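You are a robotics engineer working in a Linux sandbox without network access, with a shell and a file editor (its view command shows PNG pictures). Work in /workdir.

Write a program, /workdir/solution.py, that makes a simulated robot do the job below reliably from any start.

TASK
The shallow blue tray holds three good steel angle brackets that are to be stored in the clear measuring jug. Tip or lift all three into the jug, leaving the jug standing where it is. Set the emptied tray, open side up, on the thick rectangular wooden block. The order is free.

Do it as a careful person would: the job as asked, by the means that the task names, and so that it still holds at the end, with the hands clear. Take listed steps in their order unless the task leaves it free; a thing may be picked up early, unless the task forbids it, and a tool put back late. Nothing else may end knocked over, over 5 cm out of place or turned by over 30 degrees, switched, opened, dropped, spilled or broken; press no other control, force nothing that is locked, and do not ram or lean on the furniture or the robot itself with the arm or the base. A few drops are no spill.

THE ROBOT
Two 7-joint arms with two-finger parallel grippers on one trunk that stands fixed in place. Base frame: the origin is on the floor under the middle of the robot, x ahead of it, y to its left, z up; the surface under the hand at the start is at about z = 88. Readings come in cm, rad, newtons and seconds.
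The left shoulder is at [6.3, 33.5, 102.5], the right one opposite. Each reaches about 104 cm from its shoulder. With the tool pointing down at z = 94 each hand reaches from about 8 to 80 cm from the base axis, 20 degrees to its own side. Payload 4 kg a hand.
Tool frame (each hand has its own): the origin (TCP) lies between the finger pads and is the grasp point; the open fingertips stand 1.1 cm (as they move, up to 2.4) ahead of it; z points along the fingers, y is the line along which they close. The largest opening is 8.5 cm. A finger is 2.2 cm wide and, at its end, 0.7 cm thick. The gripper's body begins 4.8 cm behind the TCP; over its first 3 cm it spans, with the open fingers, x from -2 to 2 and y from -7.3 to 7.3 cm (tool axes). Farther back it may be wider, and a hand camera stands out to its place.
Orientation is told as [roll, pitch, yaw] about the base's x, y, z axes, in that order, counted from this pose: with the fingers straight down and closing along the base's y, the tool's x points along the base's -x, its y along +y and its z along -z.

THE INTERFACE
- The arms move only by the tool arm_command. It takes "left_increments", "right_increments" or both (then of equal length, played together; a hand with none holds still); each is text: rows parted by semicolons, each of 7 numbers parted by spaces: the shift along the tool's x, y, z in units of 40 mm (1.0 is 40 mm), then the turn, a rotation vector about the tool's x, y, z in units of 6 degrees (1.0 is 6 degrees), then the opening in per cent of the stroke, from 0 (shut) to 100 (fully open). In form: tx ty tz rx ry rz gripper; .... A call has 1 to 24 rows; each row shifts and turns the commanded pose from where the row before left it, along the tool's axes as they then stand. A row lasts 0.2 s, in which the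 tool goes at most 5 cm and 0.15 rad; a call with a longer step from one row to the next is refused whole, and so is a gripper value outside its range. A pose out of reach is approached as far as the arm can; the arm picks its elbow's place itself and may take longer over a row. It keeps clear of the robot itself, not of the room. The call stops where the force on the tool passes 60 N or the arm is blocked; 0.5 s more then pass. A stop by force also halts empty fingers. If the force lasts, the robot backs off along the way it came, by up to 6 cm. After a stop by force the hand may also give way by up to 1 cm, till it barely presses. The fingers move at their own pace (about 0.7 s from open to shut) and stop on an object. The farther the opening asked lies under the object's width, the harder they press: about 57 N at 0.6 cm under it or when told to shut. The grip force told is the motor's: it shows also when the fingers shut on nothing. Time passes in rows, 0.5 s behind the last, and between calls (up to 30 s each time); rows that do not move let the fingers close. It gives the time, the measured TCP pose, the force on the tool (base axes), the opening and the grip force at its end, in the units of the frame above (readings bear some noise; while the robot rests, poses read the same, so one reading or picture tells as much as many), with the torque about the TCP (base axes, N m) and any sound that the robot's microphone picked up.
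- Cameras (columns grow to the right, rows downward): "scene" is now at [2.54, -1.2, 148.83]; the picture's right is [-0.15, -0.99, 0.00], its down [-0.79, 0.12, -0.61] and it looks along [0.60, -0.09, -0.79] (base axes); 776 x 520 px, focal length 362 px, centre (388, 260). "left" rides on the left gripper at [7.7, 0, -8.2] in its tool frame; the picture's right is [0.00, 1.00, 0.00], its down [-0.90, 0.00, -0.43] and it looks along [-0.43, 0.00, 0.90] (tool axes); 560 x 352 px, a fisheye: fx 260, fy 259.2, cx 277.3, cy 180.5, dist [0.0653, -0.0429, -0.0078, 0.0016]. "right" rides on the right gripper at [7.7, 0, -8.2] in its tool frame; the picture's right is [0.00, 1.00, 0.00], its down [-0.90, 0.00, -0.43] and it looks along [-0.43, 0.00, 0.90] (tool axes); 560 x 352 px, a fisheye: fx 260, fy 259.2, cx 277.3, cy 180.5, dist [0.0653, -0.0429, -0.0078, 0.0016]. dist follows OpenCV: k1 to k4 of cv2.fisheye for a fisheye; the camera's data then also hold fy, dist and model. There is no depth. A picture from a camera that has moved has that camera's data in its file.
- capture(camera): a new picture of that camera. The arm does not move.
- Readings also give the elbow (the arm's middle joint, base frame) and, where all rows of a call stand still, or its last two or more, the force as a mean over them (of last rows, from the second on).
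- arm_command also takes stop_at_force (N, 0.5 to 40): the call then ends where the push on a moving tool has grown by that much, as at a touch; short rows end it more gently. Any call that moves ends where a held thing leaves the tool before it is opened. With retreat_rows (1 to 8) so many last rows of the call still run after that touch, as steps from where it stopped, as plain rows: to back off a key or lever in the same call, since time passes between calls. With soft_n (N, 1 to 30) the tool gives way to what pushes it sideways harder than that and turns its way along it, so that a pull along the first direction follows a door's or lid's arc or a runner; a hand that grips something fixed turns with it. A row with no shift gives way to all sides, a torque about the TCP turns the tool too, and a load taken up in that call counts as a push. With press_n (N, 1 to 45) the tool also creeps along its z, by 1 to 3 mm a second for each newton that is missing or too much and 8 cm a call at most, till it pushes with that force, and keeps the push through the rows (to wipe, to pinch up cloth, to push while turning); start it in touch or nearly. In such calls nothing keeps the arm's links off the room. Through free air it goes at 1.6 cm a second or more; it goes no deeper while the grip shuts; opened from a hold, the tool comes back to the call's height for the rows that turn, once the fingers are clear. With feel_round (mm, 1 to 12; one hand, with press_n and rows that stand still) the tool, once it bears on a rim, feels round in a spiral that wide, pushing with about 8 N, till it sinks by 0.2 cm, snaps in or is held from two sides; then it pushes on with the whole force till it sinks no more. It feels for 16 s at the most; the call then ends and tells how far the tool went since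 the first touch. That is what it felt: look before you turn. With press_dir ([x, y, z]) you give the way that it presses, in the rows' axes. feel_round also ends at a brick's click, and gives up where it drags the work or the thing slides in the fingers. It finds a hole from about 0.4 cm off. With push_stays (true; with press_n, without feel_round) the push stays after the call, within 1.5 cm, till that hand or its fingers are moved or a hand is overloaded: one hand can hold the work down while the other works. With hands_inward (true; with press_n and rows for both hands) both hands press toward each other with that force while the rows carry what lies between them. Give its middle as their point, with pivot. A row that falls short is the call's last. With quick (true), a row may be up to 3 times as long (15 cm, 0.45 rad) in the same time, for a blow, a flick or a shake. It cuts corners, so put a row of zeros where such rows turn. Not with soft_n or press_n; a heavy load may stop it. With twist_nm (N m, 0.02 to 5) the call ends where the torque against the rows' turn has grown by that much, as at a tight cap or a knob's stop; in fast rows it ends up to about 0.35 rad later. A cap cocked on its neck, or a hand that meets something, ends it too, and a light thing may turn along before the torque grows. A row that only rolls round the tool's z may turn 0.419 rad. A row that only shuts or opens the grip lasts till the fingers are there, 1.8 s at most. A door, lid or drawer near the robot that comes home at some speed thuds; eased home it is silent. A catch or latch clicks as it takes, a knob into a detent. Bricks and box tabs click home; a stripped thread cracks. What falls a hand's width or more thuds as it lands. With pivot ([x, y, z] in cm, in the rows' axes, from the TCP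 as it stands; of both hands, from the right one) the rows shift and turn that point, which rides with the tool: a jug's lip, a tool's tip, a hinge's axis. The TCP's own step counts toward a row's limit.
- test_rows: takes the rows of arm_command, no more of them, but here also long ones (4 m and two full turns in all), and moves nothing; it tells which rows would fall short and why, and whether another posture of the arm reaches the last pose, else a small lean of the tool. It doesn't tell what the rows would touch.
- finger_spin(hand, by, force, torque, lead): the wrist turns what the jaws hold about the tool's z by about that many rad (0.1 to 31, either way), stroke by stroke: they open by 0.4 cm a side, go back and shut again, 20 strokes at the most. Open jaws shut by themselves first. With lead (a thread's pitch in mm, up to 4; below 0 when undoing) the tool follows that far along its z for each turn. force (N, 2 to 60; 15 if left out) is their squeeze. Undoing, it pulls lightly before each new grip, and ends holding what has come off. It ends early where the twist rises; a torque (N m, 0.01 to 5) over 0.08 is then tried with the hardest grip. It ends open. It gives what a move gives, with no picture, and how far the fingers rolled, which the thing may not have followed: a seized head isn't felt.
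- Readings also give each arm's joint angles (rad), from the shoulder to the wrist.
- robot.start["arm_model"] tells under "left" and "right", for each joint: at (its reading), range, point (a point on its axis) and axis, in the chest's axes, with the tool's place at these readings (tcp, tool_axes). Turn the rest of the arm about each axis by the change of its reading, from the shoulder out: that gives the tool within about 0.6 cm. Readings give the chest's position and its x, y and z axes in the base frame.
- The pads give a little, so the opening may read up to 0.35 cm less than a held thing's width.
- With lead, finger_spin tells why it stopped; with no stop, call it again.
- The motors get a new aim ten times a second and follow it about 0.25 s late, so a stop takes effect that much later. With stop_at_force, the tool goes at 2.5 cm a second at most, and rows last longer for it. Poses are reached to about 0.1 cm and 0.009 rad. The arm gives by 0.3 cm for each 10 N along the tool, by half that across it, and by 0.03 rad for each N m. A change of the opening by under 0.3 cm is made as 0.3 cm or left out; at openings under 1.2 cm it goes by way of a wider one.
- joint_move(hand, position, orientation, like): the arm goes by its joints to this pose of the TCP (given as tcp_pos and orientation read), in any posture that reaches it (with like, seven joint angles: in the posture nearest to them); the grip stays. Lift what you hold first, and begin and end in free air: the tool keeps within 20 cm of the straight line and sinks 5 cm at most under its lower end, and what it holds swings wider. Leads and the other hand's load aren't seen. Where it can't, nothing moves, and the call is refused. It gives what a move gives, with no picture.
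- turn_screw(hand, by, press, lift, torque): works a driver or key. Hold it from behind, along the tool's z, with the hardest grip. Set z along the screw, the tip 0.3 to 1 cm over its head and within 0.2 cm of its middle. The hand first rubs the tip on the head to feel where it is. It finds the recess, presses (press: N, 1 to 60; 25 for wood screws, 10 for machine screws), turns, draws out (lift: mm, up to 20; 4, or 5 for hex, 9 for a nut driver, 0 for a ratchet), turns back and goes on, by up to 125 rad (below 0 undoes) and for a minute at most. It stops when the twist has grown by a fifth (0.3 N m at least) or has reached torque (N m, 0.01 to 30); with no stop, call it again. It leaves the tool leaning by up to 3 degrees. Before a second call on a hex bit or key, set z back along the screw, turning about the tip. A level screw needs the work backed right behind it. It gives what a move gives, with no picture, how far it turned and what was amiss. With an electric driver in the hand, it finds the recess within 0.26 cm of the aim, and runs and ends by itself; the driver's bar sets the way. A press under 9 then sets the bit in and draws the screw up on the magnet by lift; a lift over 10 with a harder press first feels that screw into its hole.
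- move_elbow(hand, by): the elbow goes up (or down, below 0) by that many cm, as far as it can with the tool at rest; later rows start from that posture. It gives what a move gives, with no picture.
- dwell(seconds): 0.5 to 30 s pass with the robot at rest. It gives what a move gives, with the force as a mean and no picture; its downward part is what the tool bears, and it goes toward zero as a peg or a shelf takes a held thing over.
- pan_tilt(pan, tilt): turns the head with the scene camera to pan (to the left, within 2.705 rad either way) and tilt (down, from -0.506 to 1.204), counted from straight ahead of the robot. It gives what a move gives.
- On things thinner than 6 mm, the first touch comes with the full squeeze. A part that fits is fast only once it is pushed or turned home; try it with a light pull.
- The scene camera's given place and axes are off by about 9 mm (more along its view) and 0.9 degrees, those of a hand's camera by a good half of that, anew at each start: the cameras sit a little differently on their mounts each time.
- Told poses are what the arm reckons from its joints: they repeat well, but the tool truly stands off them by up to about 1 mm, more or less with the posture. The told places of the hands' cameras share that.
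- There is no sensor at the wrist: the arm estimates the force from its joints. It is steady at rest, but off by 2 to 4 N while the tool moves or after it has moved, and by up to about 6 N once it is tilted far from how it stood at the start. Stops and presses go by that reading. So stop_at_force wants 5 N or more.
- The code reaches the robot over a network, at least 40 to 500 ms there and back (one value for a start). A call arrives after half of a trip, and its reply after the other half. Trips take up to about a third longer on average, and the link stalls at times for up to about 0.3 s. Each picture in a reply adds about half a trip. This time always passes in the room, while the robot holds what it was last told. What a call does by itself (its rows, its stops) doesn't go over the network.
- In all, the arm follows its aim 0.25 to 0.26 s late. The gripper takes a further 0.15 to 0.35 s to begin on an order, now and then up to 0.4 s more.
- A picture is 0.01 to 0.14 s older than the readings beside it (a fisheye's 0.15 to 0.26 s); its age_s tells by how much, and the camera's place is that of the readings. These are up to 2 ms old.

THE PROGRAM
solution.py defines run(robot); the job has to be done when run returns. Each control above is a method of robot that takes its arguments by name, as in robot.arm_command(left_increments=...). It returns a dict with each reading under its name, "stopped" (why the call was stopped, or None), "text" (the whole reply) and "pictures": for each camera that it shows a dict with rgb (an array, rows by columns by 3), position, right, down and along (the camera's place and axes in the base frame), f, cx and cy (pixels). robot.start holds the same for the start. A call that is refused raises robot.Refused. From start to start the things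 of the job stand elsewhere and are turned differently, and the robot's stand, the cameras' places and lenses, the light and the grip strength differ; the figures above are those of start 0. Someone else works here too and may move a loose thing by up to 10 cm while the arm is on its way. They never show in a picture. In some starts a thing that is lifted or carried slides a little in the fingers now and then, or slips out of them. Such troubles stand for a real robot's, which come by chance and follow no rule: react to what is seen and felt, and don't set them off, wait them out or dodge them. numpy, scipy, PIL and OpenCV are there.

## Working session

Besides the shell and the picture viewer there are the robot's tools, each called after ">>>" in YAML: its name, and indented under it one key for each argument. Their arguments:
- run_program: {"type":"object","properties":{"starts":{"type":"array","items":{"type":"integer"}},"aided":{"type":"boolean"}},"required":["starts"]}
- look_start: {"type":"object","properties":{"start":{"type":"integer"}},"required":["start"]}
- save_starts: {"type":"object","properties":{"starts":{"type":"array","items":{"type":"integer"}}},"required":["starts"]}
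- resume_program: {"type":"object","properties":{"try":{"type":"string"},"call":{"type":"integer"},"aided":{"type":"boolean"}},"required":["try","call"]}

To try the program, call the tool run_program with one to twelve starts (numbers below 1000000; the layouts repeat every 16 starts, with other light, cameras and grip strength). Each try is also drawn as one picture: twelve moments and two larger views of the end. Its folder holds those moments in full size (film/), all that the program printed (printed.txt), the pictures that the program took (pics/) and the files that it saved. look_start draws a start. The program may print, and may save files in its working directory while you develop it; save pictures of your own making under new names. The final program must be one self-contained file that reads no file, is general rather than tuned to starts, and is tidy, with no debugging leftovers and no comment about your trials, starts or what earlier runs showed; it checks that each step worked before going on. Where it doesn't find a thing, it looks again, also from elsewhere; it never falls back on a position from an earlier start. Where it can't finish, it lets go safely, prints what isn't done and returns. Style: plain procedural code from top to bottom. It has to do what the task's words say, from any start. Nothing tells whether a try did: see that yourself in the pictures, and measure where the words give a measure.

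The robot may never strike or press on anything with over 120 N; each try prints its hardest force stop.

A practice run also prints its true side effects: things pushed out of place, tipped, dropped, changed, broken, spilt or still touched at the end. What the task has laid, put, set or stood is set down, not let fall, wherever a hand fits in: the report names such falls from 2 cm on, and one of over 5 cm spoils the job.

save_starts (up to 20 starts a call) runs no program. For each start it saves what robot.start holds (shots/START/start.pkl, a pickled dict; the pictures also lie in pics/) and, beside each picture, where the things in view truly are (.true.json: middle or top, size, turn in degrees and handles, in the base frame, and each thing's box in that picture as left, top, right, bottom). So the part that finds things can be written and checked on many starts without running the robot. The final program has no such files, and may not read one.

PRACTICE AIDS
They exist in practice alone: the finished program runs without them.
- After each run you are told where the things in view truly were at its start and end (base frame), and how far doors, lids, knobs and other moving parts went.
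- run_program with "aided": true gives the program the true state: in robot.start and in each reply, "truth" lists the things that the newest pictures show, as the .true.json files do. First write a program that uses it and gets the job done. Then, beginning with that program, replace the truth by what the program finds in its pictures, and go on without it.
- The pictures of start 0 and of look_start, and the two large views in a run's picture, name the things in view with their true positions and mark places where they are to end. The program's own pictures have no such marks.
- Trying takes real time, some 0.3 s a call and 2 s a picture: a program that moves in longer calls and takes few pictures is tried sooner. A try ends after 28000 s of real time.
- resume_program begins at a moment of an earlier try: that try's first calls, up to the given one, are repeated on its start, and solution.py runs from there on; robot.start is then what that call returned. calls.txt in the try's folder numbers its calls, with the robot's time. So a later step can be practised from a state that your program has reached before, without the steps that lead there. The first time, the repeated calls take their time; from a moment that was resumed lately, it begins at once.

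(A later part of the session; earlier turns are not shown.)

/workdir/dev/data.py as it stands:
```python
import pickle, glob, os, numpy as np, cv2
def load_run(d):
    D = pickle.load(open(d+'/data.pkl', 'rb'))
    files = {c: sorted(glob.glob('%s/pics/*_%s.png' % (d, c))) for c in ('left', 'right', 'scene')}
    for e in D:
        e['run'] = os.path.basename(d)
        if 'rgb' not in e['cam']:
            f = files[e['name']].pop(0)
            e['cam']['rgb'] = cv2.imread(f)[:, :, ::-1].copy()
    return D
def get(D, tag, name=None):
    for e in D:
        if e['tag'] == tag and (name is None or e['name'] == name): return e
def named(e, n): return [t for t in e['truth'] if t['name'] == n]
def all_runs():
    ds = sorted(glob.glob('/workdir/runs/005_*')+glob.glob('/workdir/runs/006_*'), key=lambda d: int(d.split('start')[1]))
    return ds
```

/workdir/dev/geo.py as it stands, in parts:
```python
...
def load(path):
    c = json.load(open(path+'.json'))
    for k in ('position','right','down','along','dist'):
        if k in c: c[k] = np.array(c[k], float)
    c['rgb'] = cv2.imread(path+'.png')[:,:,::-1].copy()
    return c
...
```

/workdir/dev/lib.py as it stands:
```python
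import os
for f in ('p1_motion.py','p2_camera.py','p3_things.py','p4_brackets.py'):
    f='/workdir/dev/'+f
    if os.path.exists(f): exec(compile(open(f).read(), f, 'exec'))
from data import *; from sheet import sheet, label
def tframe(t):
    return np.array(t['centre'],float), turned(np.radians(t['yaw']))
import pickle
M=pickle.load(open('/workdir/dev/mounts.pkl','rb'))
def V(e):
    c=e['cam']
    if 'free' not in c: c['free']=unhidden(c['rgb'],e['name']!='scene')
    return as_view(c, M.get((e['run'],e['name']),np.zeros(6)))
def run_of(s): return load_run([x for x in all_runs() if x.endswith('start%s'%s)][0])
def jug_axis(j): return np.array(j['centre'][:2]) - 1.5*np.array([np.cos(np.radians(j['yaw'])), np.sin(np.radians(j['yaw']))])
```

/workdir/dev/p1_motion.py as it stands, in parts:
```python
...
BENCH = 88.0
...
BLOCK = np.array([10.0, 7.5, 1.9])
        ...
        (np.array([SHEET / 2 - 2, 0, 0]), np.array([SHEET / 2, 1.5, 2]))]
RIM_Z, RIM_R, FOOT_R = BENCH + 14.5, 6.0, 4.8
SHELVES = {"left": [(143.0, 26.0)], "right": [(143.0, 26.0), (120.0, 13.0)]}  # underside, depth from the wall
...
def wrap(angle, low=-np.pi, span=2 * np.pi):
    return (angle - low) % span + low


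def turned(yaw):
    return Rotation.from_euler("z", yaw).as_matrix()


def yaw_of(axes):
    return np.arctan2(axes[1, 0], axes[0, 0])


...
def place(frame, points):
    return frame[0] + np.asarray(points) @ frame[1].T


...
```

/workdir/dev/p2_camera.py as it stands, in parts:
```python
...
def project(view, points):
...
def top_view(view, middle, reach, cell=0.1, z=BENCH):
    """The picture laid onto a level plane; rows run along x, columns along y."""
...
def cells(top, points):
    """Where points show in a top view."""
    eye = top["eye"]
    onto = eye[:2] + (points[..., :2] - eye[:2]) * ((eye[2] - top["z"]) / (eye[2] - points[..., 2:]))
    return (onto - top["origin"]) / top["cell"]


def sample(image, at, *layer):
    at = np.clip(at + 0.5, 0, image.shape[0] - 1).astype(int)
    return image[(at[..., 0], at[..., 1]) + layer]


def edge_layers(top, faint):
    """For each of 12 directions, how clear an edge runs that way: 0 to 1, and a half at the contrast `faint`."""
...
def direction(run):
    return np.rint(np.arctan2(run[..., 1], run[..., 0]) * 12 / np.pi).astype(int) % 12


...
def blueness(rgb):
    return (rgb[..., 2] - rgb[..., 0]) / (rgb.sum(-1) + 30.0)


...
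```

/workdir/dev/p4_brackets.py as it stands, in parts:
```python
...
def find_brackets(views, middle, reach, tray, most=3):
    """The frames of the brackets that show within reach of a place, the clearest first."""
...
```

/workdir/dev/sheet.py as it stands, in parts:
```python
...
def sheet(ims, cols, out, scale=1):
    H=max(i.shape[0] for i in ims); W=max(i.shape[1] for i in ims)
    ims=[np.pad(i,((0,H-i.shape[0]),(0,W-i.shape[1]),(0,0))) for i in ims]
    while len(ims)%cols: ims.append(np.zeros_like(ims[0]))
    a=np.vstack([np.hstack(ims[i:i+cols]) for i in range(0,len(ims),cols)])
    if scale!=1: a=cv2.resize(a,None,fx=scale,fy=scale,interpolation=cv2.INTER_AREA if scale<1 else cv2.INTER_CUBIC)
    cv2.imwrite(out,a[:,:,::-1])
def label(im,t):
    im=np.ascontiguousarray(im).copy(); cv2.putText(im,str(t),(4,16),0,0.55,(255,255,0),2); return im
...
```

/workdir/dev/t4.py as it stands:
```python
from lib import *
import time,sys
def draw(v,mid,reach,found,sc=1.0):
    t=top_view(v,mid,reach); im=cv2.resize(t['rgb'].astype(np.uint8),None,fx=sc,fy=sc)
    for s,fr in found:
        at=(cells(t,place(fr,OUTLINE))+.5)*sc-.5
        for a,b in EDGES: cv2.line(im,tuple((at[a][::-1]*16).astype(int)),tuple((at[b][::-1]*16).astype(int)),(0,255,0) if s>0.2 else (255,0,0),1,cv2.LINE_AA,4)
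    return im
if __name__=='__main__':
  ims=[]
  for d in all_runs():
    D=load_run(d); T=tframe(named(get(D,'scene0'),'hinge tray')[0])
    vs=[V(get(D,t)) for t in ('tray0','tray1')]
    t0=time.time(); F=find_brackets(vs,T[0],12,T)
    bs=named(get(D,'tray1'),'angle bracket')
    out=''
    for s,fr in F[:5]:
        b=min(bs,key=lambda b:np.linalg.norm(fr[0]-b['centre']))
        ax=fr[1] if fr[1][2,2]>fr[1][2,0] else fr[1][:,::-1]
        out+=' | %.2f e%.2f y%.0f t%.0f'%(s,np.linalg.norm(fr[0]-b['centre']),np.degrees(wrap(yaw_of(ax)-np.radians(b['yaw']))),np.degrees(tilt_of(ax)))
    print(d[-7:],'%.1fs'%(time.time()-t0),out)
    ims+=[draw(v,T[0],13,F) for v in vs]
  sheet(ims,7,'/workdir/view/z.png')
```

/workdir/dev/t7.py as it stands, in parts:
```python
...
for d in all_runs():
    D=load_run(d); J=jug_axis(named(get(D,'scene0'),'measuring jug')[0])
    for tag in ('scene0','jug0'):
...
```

View /workdir/view/z.png

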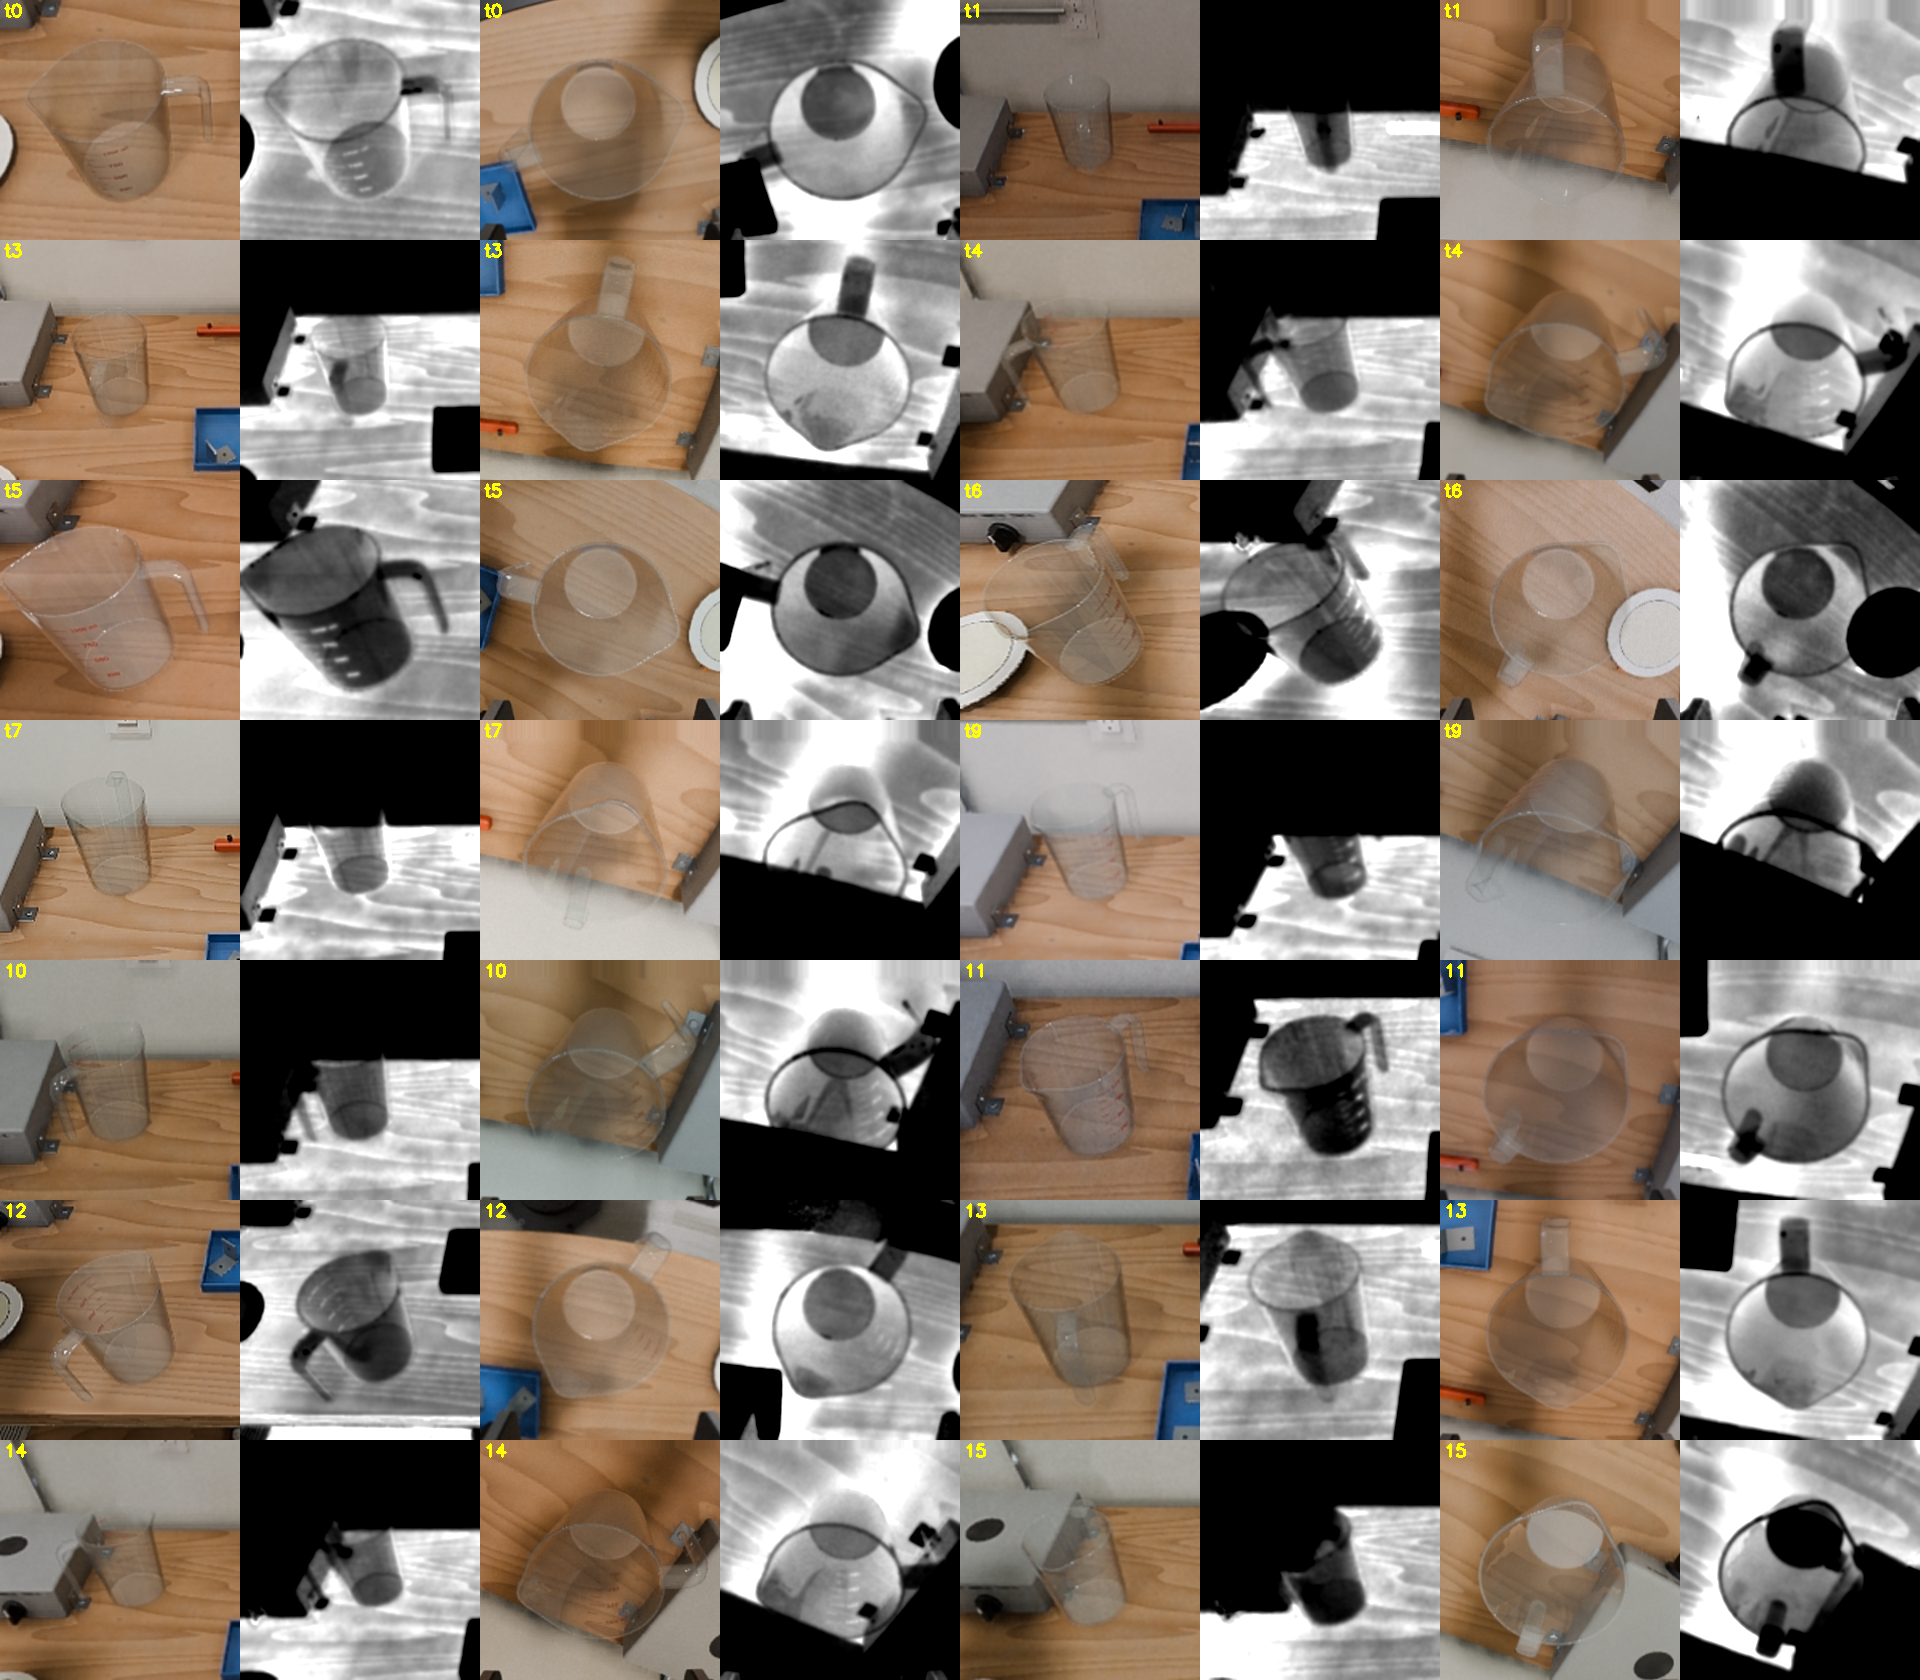

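```bash
cd /workdir/dev; cat > t8.py <<'E'
from lib import *
acc={}
for d in all_runs():
    D=load_run(d); j=named(get(D,'scene0'),'measuring jug')[0]; J=jug_axis(j)
    if j['tilt']>0.5: continue
    for tag in ('jug0','jug1'):
        v=V(get(D,tag))
        for z in (88.4,101.5,102.5):
            s=np.arange(-12,12,.05); P=np.stack(np.broadcast_arrays(s[:,None],s,z),-1)@turned(np.radians(j['yaw'])).T+np.r_[J,0]
            im=cv2.remap(v['rgb'],project(v,P).astype(np.float32),None,cv2.INTER_CUBIC).astype(np.float32)
            w=-blueness(cv2.GaussianBlur(im,(0,0),1.5)); w=np.clip(w/np.percentile(w,80),0,1.2)
            acc.setdefault(z,[]).append(w)
ims=[]
for z,a in acc.items():
    m=np.median(a,0); im=np.repeat(np.clip((m-.45)*450,0,255).astype(np.uint8)[...,None],3,-1); ims.append(label(im,z))
    pol=cv2.warpPolar(m.astype(np.float32),(240,72),(240,240),240,cv2.INTER_LINEAR)
    if z==102.5: print([ (5*i-90, (100+pol[i,100:160].argmin())*.05) for i in range(18,55,2)])
    if z==88.4: print((60+np.diff(pol.mean(0))[60:120].argmax()+.5)*.05)
sheet(ims,3,'/workdir/view/z.png')
E
python t8.py
```

```text
4.775
[(0, np.float64(5.95)), (10, np.float64(5.9)), (20, np.float64(5.8500000000000005)), (30, np.float64(5.9)), (40, np.float64(5.9)), (50, np.float64(5.9)), (60, np.float64(5.9)), (70, np.float64(5.9)), (80, np.float64(5.9)), (90, np.float64(6.0)), (100, np.float64(5.95)), (110, np.float64(5.95)), (120, np.float64(5.95)), (130, np.float64(5.9)), (140, np.float64(5.9)), (150, np.float64(6.0)), (160, np.float64(6.25)), (170, np.float64(6.65)), (180, np.float64(7.0))]
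```

View /workdir/view/z.png

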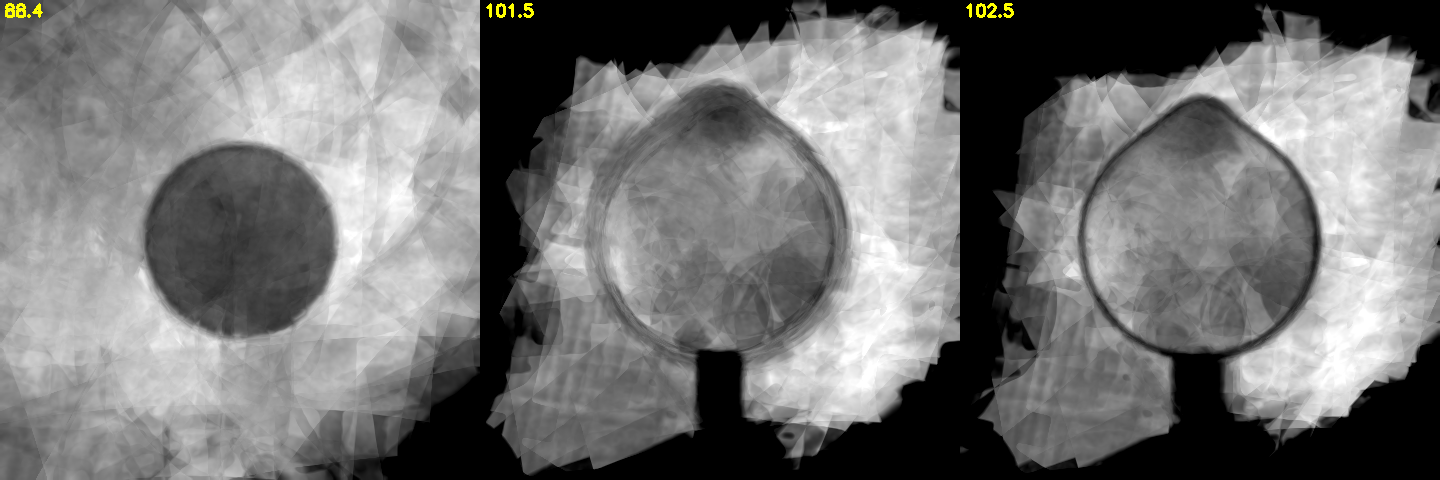

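```bash
cd /workdir/dev; cat > p3_things.py <<'E'


# ---------------------------------------------------------------- the jug

WAYS = np.array([(np.cos(a), np.sin(a)) for a in np.arange(48) * np.pi / 24])


def warmth(top):
    """How strong the wood's colour shows, about 1 on the bare bench; the clear jug pales it."""
    warm = -blueness(cv2.GaussianBlur(top["rgb"], (0, 0), 1.0))
    return np.clip(warm / np.percentile(np.r_[warm[(warm > 0.06) & (top["seen"] > 0)], 0.2], 60), 0, 1.5)


def ring(image, radius):
    """The image on a circle of that many cells round each of its cells."""
    return np.array([np.roll(image, -np.rint(radius * way).astype(int), (0, 1)) for way in WAYS])


def jug_scores(view, middle, reach, cell):
    """For each place, how clearly the jug's rim and its foot show there."""
    gap = 3.2 * cell
    top = top_view(view, middle, reach, cell, RIM_Z)
    inner, on, outer = (ring(warmth(top), (RIM_R + step) / cell) for step in (-gap, 0, gap))
    rim = (np.clip((np.minimum(inner, outer) - on) / 0.07, -0.2, 1) * ring(top["seen"], RIM_R / cell)).mean(0)
    top = top_view(view, middle, reach, cell, BENCH + 0.4)
    inner, outer = (ring(warmth(top), (FOOT_R + step) / cell) for step in (-gap, gap))
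    foot = np.clip((outer - inner) / 0.12, -0.5, 1) * (inner > 0.15) * ring(top["seen"], FOOT_R / cell)
    return ndimage.maximum_filter(rim, 2) + 0.6 * ndimage.maximum_filter(foot.mean(0), 4)


def find_jug(views, middle, reach, cell=0.125):
    """How clear the best match within reach of a place is, and the jug's axis there."""
    edge = int(7 / cell)
    scores = np.mean([jug_scores(view, middle, reach + 7, cell) for view in views], 0)[edge:-edge, edge:-edge]
    return scores.max(), np.asarray(middle[:2]) - reach + cell * np.array(np.unravel_index(scores.argmax(), scores.shape))


def handle_yaw(views, axis):
    """Where the jug's handle points: it shows as a pale bar, with the spout opposite."""
    yaws = np.arange(90) * np.pi / 45
    spout = np.radians([-20, -14, -8, -3, 3, 8, 14, 20])
    lip = np.c_[-np.cos(spout), np.sin(spout), 0 * spout]
    reach = RIM_R + 1.1 * np.exp(-(spout[:, None] / 0.33) ** 2)
    scores = 0
    for view in views:
        top = top_view(view, axis, 16, 0.1, RIM_Z)
        warm = np.where(top["seen"] > 0, warmth(top), np.nan)

        def at(points, z):
            return sample(warm, cells(top, np.array([place((np.r_[axis, z], turned(yaw)), points) for yaw in yaws])))

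        line = np.minimum(at(lip * (reach - 0.4), RIM_Z), at(lip * (reach + 0.4), RIM_Z)) - at(lip * reach, RIM_Z)
        bar = np.array([(x, y, 0) for x in (6.7, 7.5, 8.3, 9.1) for y in (-1, 1)])
        sides = at(bar * [1, 1.6, 1], RIM_Z - 1.3) - at(bar * [1, 0.7, 1], RIM_Z - 1.3)
        scores += np.nan_to_num(np.clip(np.c_[line / 0.07, sides / 0.2], -0.3, 1)).mean(1)
    return yaws[np.argmax(scores)]
E
sed -i 's/RIM_Z, RIM_R, FOOT_R = BENCH + 14.5, 6.0, 4.8/RIM_Z, RIM_R, FOOT_R = BENCH + 14.5, 5.9, 4.8/' p1_motion.py
cat > t9.py <<'E'
from lib import *
import time
for d in all_runs():
    D=load_run(d); j=named(get(D,'scene0'),'measuring jug')[0]; J=jug_axis(j); T=np.array(named(get(D,'scene0'),'hinge tray')[0]['centre'])
    t0=time.time(); s,a=find_jug([V(get(D,'scene0'))],[55,8],42,.22); o='scene %.2f e%.1f %.1fs'%(s,np.linalg.norm(a-J),time.time()-t0)
    for tags in (['jug0'],['jug1'],['jug0','jug1'],['over'],['in0']):
        if not get(D,tags[0]): continue
        vs=[V(get(D,t)) for t in tags]
        t0=time.time(); s,a=find_jug(vs,J+[3,-2],12); o+=' | %.2f e%.2f y%.0f'%(s,np.linalg.norm(a-J),np.degrees(wrap(handle_yaw(vs,a)-np.radians(j['yaw']))))
    s,a=find_jug([V(get(D,'jug0'))],J+[0,-16],12); s2,a=find_jug([V(get(D,'jug0'))],J+[0,16],12)
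    print(d[-7:],j['tilt'],o,'false %.2f %.2f'%(s,s2))
E
python t9.py
```

```text
_start0 0 scene 0.87 e1.2 0.4s | 1.31 e0.12 y2 | 1.08 e0.28 y-2 | 1.17 e0.12 y2 | 1.05 e0.00 y2 | 1.15 e0.12 y2 false 0.27 0.27
_start1 0 scene 0.49 e1.6 0.2s | 1.01 e0.18 y-1 | 1.00 e0.18 y-1 | 1.00 e0.18 y-1 | 0.84 e0.28 y-1 | 0.85 e0.18 y3 false 0.26 0.24
_start3 0 scene 0.60 e1.2 0.3s | 0.98 e0.28 y1 | 1.02 e0.18 y-3 | 0.99 e0.25 y1 | 1.03 e0.28 y1 | 0.97 e0.28 y1 false 0.29 0.28
_start4 0 scene 0.76 e3.0 0.3s | 1.00 e0.12 y2 | 0.68 e0.38 y142 | 0.81 e0.18 y2 | 1.02 e0.00 y2 | 0.92 e0.12 y2 false 0.25 0.24
_start5 0 scene 0.81 e2.2 0.2s | 1.19 e0.12 y3 | 0.99 e0.12 y3 | 1.08 e0.12 y3 | 1.05 e0.18 y3 | 1.09 e0.28 y3 false 0.34 0.35
_start6 0 scene 1.02 e1.7 0.3s | 1.18 e0.18 y-1 | 0.70 e0.12 y-1 | 0.93 e0.00 y-1 | 0.60 e0.35 y-53 | 1.14 e0.12 y-1 false 0.36 0.33
_start7 0 scene 0.53 e3.4 0.2s | 0.85 e0.12 y-1 | 0.71 e0.25 y-141 | 0.77 e0.00 y-1 | 0.29 e0.00 y3 | 0.88 e0.25 y119 false 0.33 0.31
_start9 0 scene 0.52 e1.4 0.3s | 0.78 e0.18 y-130 | 0.75 e0.28 y-142 | 0.76 e0.28 y-134 | 0.81 e0.45 y-42 | 0.79 e0.18 y-130 false 0.29 0.24
start10 0 scene 0.53 e2.4 0.3s | 1.02 e0.12 y0 | 0.97 e0.12 y68 | 0.99 e0.12 y0 | 0.97 e0.12 y0 | 0.98 e0.28 y4 false 0.26 0.26
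start11 0 scene 0.71 e0.4 0.2s | 0.90 e0.00 y1 | 0.92 e0.18 y1 | 0.91 e0.00 y1 | 0.85 e0.12 y1 | 0.92 e0.12 y1 false 0.23 0.26
start12 0 scene 0.83 e0.5 0.3s | 1.24 e0.12 y1 | 0.72 e0.00 y-3 | 0.97 e0.12 y1 | 0.91 e0.18 y1 | 1.23 e0.12 y1 false 0.25 0.21
start13 0 scene 0.93 e2.5 0.1s | 1.15 e0.00 y1 | 0.95 e0.28 y1 | 1.03 e0.18 y1 | 1.15 e0.00 y1 | 1.11 e0.00 y1 false 0.26 0.26
start14 0 scene 0.60 e2.6 0.3s | 1.03 e0.00 y-1 | 0.81 e0.18 y-177 | 0.92 e0.18 y-1 | 0.81 e0.25 y31 | 1.00 e0.18 y-1 false 0.22 0.24
start15 2 scene 0.66 e1.0 0.2s | 0.96 e0.12 y0 | 0.77 e0.28 y0 | 0.86 e0.18 y0 | 0.94 e0.12 y-100 | 0.94 e0.12 y-4 false 0.35 0.31
```

```bash
cd /workdir/dev; python - <<'E'
s=open('p3_things.py').read()
a=s.index('def handle_yaw')
s=s[:a]+'''def handle_yaw(views, axis):
    """Where the jug's handle points: it shows as a pale bar, and the rim's line bulges opposite it."""
    yaws = np.arange(90) * np.pi / 45
    arc = np.radians([-15, -9, -3, 3, 9, 15])[:, None]
    ways, bulge = np.c_[-np.cos(arc), np.sin(arc), 0 * arc], 1.1 * np.exp(-(arc / 0.33) ** 2)
    groups = [ways * (RIM_R + out + step) for out in (bulge, 0) for step in (-0.4, 0.4, 0)]
    groups += [[(x, y, -1.3) for x in np.linspace(6.6, 9.2, 6)] for y in (-1.7, 1.7, 0)]
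    points = np.array([place((np.r_[axis, RIM_Z], turned(yaw)), groups) for yaw in yaws])
    scores = 0
    for view in views:
        top = top_view(view, axis, 16, 0.1, RIM_Z)
        warm = sample(np.where(top["seen"] > 0, warmth(top), np.nan), cells(top, points)).reshape(90, 3, 3, 6)
        beside = warm[:, :, :2].min(2)
        paler = np.clip((beside - warm[:, :, 2]) / [[0.1], [0.1], [0.25]], 0, 1)
        scores += np.nan_to_num((paler - 0.5 * (beside > 0.4)) * [[1], [-1], [1]]).sum((1, 2))
    return yaws[np.argmax(scores)]
'''
open('p3_things.py','w').write(s)
E
python t9.py | cut -c1-160
```

```text
_start0 0 scene 0.87 e1.2 0.3s | 1.31 e0.12 y-2 | 1.08 e0.28 y-2 | 1.17 e0.12 y2 | 1.05 e0.00 y2 | 1.15 e0.12 y-2 false 0.27 0.27
_start1 0 scene 0.49 e1.6 0.1s | 1.01 e0.18 y-1 | 1.00 e0.18 y-1 | 1.00 e0.18 y-1 | 0.84 e0.28 y-1 | 0.85 e0.18 y-1 false 0.26 0.24
_start3 0 scene 0.60 e1.2 0.2s | 0.98 e0.28 y-3 | 1.02 e0.18 y1 | 0.99 e0.25 y-3 | 1.03 e0.28 y-3 | 0.97 e0.28 y-3 false 0.29 0.28
_start4 0 scene 0.76 e3.0 0.4s | 1.00 e0.12 y6 | 0.68 e0.38 y26 | 0.81 e0.18 y22 | 1.02 e0.00 y14 | 0.92 e0.12 y6 false 0.25 0.24
_start5 0 scene 0.81 e2.2 0.2s | 1.19 e0.12 y3 | 0.99 e0.12 y-1 | 1.08 e0.12 y3 | 1.05 e0.18 y3 | 1.09 e0.28 y3 false 0.34 0.35
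_start6 0 scene 1.02 e1.7 0.2s | 1.18 e0.18 y-1 | 0.70 e0.12 y-1 | 0.93 e0.00 y-1 | 0.60 e0.35 y3 | 1.14 e0.12 y-1 false 0.36 0.33
_start7 0 scene 0.53 e3.4 0.2s | 0.85 e0.12 y-1 | 0.71 e0.25 y3 | 0.77 e0.00 y-1 | 0.29 e0.00 y3 | 0.88 e0.25 y3 false 0.33 0.31
_start9 0 scene 0.52 e1.4 0.3s | 0.78 e0.18 y2 | 0.75 e0.28 y154 | 0.76 e0.28 y6 | 0.81 e0.45 y6 | 0.79 e0.18 y2 false 0.29 0.24
start10 0 scene 0.53 e2.4 0.3s | 1.02 e0.12 y0 | 0.97 e0.12 y0 | 0.99 e0.12 y0 | 0.97 e0.12 y-8 | 0.98 e0.28 y4 false 0.26 0.26
start11 0 scene 0.71 e0.4 0.1s | 0.90 e0.00 y1 | 0.92 e0.18 y1 | 0.91 e0.00 y1 | 0.85 e0.12 y1 | 0.92 e0.12 y1 false 0.23 0.26
start12 0 scene 0.83 e0.5 0.3s | 1.24 e0.12 y1 | 0.72 e0.00 y-159 | 0.97 e0.12 y1 | 0.91 e0.18 y1 | 1.23 e0.12 y1 false 0.25 0.21
start13 0 scene 0.93 e2.5 0.3s | 1.15 e0.00 y-3 | 0.95 e0.28 y-3 | 1.03 e0.18 y1 | 1.15 e0.00 y1 | 1.11 e0.00 y-3 false 0.26 0.26
start14 0 scene 0.60 e2.6 0.2s | 1.03 e0.00 y-1 | 0.81 e0.18 y51 | 0.92 e0.18 y3 | 0.81 e0.25 y-5 | 1.00 e0.18 y-1 false 0.22 0.24
start15 2 scene 0.66 e1.0 0.2s | 0.96 e0.12 y4 | 0.77 e0.28 y0 | 0.86 e0.18 y0 | 0.94 e0.12 y4 | 0.94 e0.12 y-4 false 0.35 0.31
```

```bash
cd /workdir/dev; cat >> p3_things.py <<'E'


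# ---------------------------------------------------------------- the block

def block_layers(view, middle, reach, cell):
    """A top view with its edges and with where the wood is yellower than the bench."""
    top = top_view(view, middle, reach, cell, BENCH + 2 * BLOCK[2])
    hue, strength, _ = cv2.split(cv2.cvtColor(cv2.GaussianBlur(top["rgb"] / 255, (0, 0), 1.5), cv2.COLOR_RGB2HSV))
    wood = (hue > 12) & (hue < 52) & (strength > 0.17) & (top["seen"] > 0)
    top["yellow"] = np.clip((hue - np.percentile(np.r_[hue[wood], 27], 35) - 1) / 2.5, 0, 1) * wood
    top["edges"] = cv2.GaussianBlur(ndimage.maximum_filter(edge_layers(top, 0.03), (3, 3, 1)), (0, 0), 1)
    return top


def block_scores(tops, poses):
    """How well the block matches the top views at each row of x, y and yaw."""
    parts = np.linspace(-0.85, 0.85, 7)
    edge = np.array([[(part, 1), (part, -1), (1, part), (-1, part)] for part in parts]).reshape(-1, 2)
    out = np.trunc(edge)
    axes = Rotation.from_euler("z", poses[:, 2]).as_matrix().reshape(-1, 3, 3)[:, :2, :2].transpose(0, 2, 1)

    def at(top, points, z=BENCH + 2 * BLOCK[2]):
        flat = poses[:, None, :2] + points @ axes
        return cells(top, np.concatenate([flat, np.full_like(flat[..., :1], z)], -1))

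    total, edge = 0, edge * BLOCK[:2]
    for top in tops:
        inside = sample(top["yellow"], at(top, np.vstack([edge - 0.9 * out, 0.5 * edge]))).mean(1)
        outside = np.minimum(*(sample(top["yellow"], at(top, edge + 0.9 * out, z)) for z in (BENCH, top["z"])))
        lines = sample(top["edges"], at(top, edge), direction(out[:, ::-1] @ axes))
        total += inside * (1 - outside.mean(1)) * 0.6 + lines.mean(1) * 0.5
    return total / len(tops)


def find_block(views, middle, reach, cell=0.15):
    """How clear the best match within reach of a place is, and the block's frame there."""
    tops = [block_layers(view, middle, reach + 14, cell) for view in views]
    steps = np.arange(-reach, reach, 1.0)
    poses = np.array(list(itertools.product(middle[0] + steps, middle[1] + steps)))
    yellow = np.mean([sample(cv2.blur(top["yellow"], (int(8 / cell),) * 2), (poses - top["origin"]) / cell)
                      for top in tops], 0)
    poses = poses[np.argsort(-yellow)[:1500]]
    poses = np.c_[np.repeat(poses, 24, 0), np.tile(np.arange(24) * np.pi / 24, len(poses))]
    chance = np.random.default_rng(0)
    for size in (1, 0.6, 0.4, 0.25, 0.15, 0):
        scores = np.concatenate([block_scores(tops, part) for part in np.array_split(poses, 12)])
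        best = poses[np.argsort(-scores)[:30]]
        poses = np.vstack([best, np.repeat(best, 40, 0) + chance.normal(size=(1200, 3)) * size * [0.7, 0.7, 0.07]])
    return scores.max(), (np.r_[best[0, :2], BENCH + BLOCK[2]], turned(best[0, 2]))
E
cat > t10.py <<'E'
from lib import *
import time
for d in all_runs():
    D=load_run(d); b=named(get(D,'scene0'),'butcher block sample')[0]; B=tframe(b)
    def err(r): return '%.2f e%.2f y%.0f'%(r[0],np.linalg.norm(r[1][0][:2]-B[0][:2]),np.degrees(wrap(yaw_of(r[1][1])-yaw_of(B[1]),-np.pi/2,np.pi)))
    t0=time.time(); o=err(find_block([V(get(D,'scene0'))],[55,-12],42,.25))+' %.1fs'%(time.time()-t0)
    for tags in (['block0'],['block1'],['block0','block1'],['trayr0']):
        if not get(D,tags[0]): continue
        o+=' | '+err(find_block([V(get(D,t)) for t in tags],B[0]+[3,-2,0],13))
    print(d[-7:],b['tilt'],o,'false %.2f %.2f'%(find_block([V(get(D,'scene0'))],B[0]+[0,-26,0],15,.25)[0],find_block([V(get(D,'block0'))],B[0]+[0,-20,0],13)[0]))
E
python t10.py
```

```text
_start0 0 1.04 e0.82 y-0 0.7s | 0.98 e0.09 y0 | 1.00 e0.13 y1 | 0.99 e0.08 y0 | 0.58 e0.16 y0 false 0.65 0.64
_start1 2 1.04 e0.96 y-1 0.5s | 1.02 e0.08 y0 | 1.00 e0.21 y0 | 1.01 e0.16 y-0 | 0.77 e0.24 y-1 false 0.68 0.50
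_start3 0 1.01 e1.06 y1 0.5s | 1.01 e0.21 y0 | 0.99 e0.22 y-0 | 0.99 e0.24 y-0 | 0.63 e3.96 y90 false 0.57 0.58
_start4 0 1.02 e2.78 y1 0.6s | 0.98 e0.14 y-0 | 0.95 e0.21 y-0 | 0.96 e0.21 y-0 | 0.83 e0.24 y-0 false 0.68 0.61
_start5 0 1.01 e1.28 y0 0.7s | 0.97 e0.07 y0 | 0.93 e0.03 y0 | 0.94 e0.03 y0 | 0.92 e0.22 y-1 false 0.68 0.63
_start6 0 1.03 e1.18 y1 0.5s | 0.97 e0.41 y1 | 0.94 e0.25 y2 | 0.95 e0.36 y1 | 0.94 e0.40 y2 false 0.72 0.65
_start7 2 1.00 e2.16 y1 0.7s | 0.75 e0.22 y1 | 0.78 e0.47 y1 | 0.76 e0.38 y1 | 0.82 e0.32 y0 false 0.73 0.36
_start9 0 0.99 e0.90 y-1 0.5s | 0.98 e0.13 y-0 | 0.97 e0.03 y-2 | 0.97 e0.02 y-1 | 1.00 e0.17 y1 false 0.72 0.67
start10 1 0.98 e1.39 y1 0.5s | 0.96 e0.11 y0 | 0.92 e0.18 y1 | 0.94 e0.16 y1 | 0.95 e0.08 y0 false 0.70 0.50
start11 0 1.01 e1.11 y0 0.6s | 0.87 e0.21 y-1 | 0.85 e0.41 y-1 | 0.85 e0.39 y-1 | 0.72 e3.18 y89 false 0.70 0.53
start12 2 1.03 e1.33 y0 0.5s | 1.03 e0.16 y-0 | 1.02 e0.21 y-0 | 1.02 e0.18 y-0 | 0.69 e0.38 y-2 false 0.74 0.54
start13 2 1.03 e1.69 y-1 0.7s | 1.00 e0.19 y-0 | 1.03 e0.29 y-1 | 1.01 e0.21 y-1 | 0.97 e0.51 y-1 false 0.74 0.55
start14 0 1.00 e2.59 y-0 0.5s | 1.01 e0.07 y0 | 0.99 e0.06 y0 | 1.00 e0.09 y0 | 1.00 e0.13 y0 false 0.72 0.60
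start15 0 1.02 e1.21 y-1 0.5s | 0.94 e0.25 y-0 | 0.87 e0.06 y0 | 0.91 e0.15 y-0 | 0.85 e0.08 y0 false 0.72 0.57
```

```bash
cd /workdir/dev; cat > t11.py <<'E'
from t4 import *
D=run_of(7); ims=[label(get(D,t)['cam']['rgb'],t) for t in ('over','block0')]
D=run_of(6); ims+=[label(get(D,t)['cam']['rgb'],t) for t in ('over',)]
for s in (1,4,9,10,14,3):
    D=run_of(s); T=tframe(named(get(D,'scene0'),'hinge tray')[0])
    vs=[V(get(D,t)) for t in ('jug0','jug1')]
    c=T[0]+[17,38,0]
    F=find_brackets(vs,c,13,T); print(s,[(round(float(f[0]),2),(f[1][0]-T[0]).round(0).tolist()) for f in F[:3]])
    ims.append(draw(vs[0],c,14,F[:3],1.25))
sheet(ims,3,'/workdir/view/z.png')
import json,glob
for s in range(16):
    t=json.load(open(glob.glob('/workdir/shots/%d/pics/*scene*.true.json'%s)[0]))
    t=t if isinstance(t,list) else t['things']
    g=lambda n:[x for x in t if x['name']==n]
    T=np.array(g('hinge tray')[0]['centre']); b=g('butcher block sample'); j=g('measuring jug')
    print(s,T[:2],'block',(np.array(b[0]['centre'])-T)[:2].round(1) if b else None,b[0]['yaw'] if b else None,'jug',(jug_axis(j[0])-T[:2]).round(1),j[0]['yaw'])
E
python t11.py
```

```text
1 [(0.35, [12.0, 38.0, 1.0]), (0.27, [7.0, 51.0, 1.0]), (0.17, [9.0, 43.0, -1.0])]
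4 [(0.32, [7.0, 50.0, 1.0]), (0.22, [7.0, 50.0, 1.0]), (0.14, [12.0, 40.0, -1.0])]
9 [(0.3, [12.0, 39.0, 1.0]), (0.2, [10.0, 42.0, 1.0]), (0.18, [27.0, 42.0, -1.0])]
10 [(0.38, [7.0, 50.0, 1.0]), (0.26, [12.0, 38.0, 1.0]), (0.21, [10.0, 41.0, 1.0])]
14 [(0.38, [7.0, 50.0, 1.0]), (0.27, [11.0, 38.0, 1.0]), (0.21, [11.0, 40.0, 1.0])]
3 [(0.38, [7.0, 50.0, 1.0]), (0.17, [11.0, 42.0, 1.0]), (0.15, [8.0, 50.0, 1.0])]
0 [46. -9.] block [ 20.  -26.7] -179.0 jug [-11.5  24.2] -82.0
1 [56. -4.] block [ -2.7 -25.6] -31.0 jug [20.9 22.6] -167.0
2 [41.  6.] block [ 24.3 -26. ] 99.0 jug [15.5 28.9] 52.0
3 [51. -9.] block [ 18.8 -33. ] 3.0 jug [10.5 24.3] 175.0
4 [51.  1.] block [ 12.4 -24.5] 168.0 jug [14.6 27.8] 130.0
5 [56. 11.] block [  9.8 -32.6] 26.0 jug [-9.5 23.5] -83.0
6 [51. 11.] block [  7.2 -25.7] 149.0 jug [-10.1  28.5] -3.0
7 [56. -4.] block [  0.  -29.4] 156.0 jug [21.1 25.9] -3.0
8 [51. -4.] block [  8.6 -26.8] -85.0 jug [15.8 23.8] 12.0
9 [56.  6.] block [  7.5 -29.7] 19.0 jug [21.8 27.3] -38.0
10 [56. -9.] block [  3.8 -32.1] -64.0 jug [17.9 28.9] 144.0
11 [41. -4.] block [ 22.6 -31.4] -135.0 jug [ 8.5 23.9] -37.0
12 [56.  6.] block [ -2.6 -25.3] -43.0 jug [-16.8  18.3] 155.0
13 [46.  1.] block [  4.4 -29.3] -108.0 jug [ 8.2 20.7] -169.0
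14 [56.  6.] block [  9.6 -25.2] -60.0 jug [15.8 29.6] 125.0
15 [46.  1.] block [ 16.6 -24. ] -25.0 jug [10.3 33.1] 4.0
```

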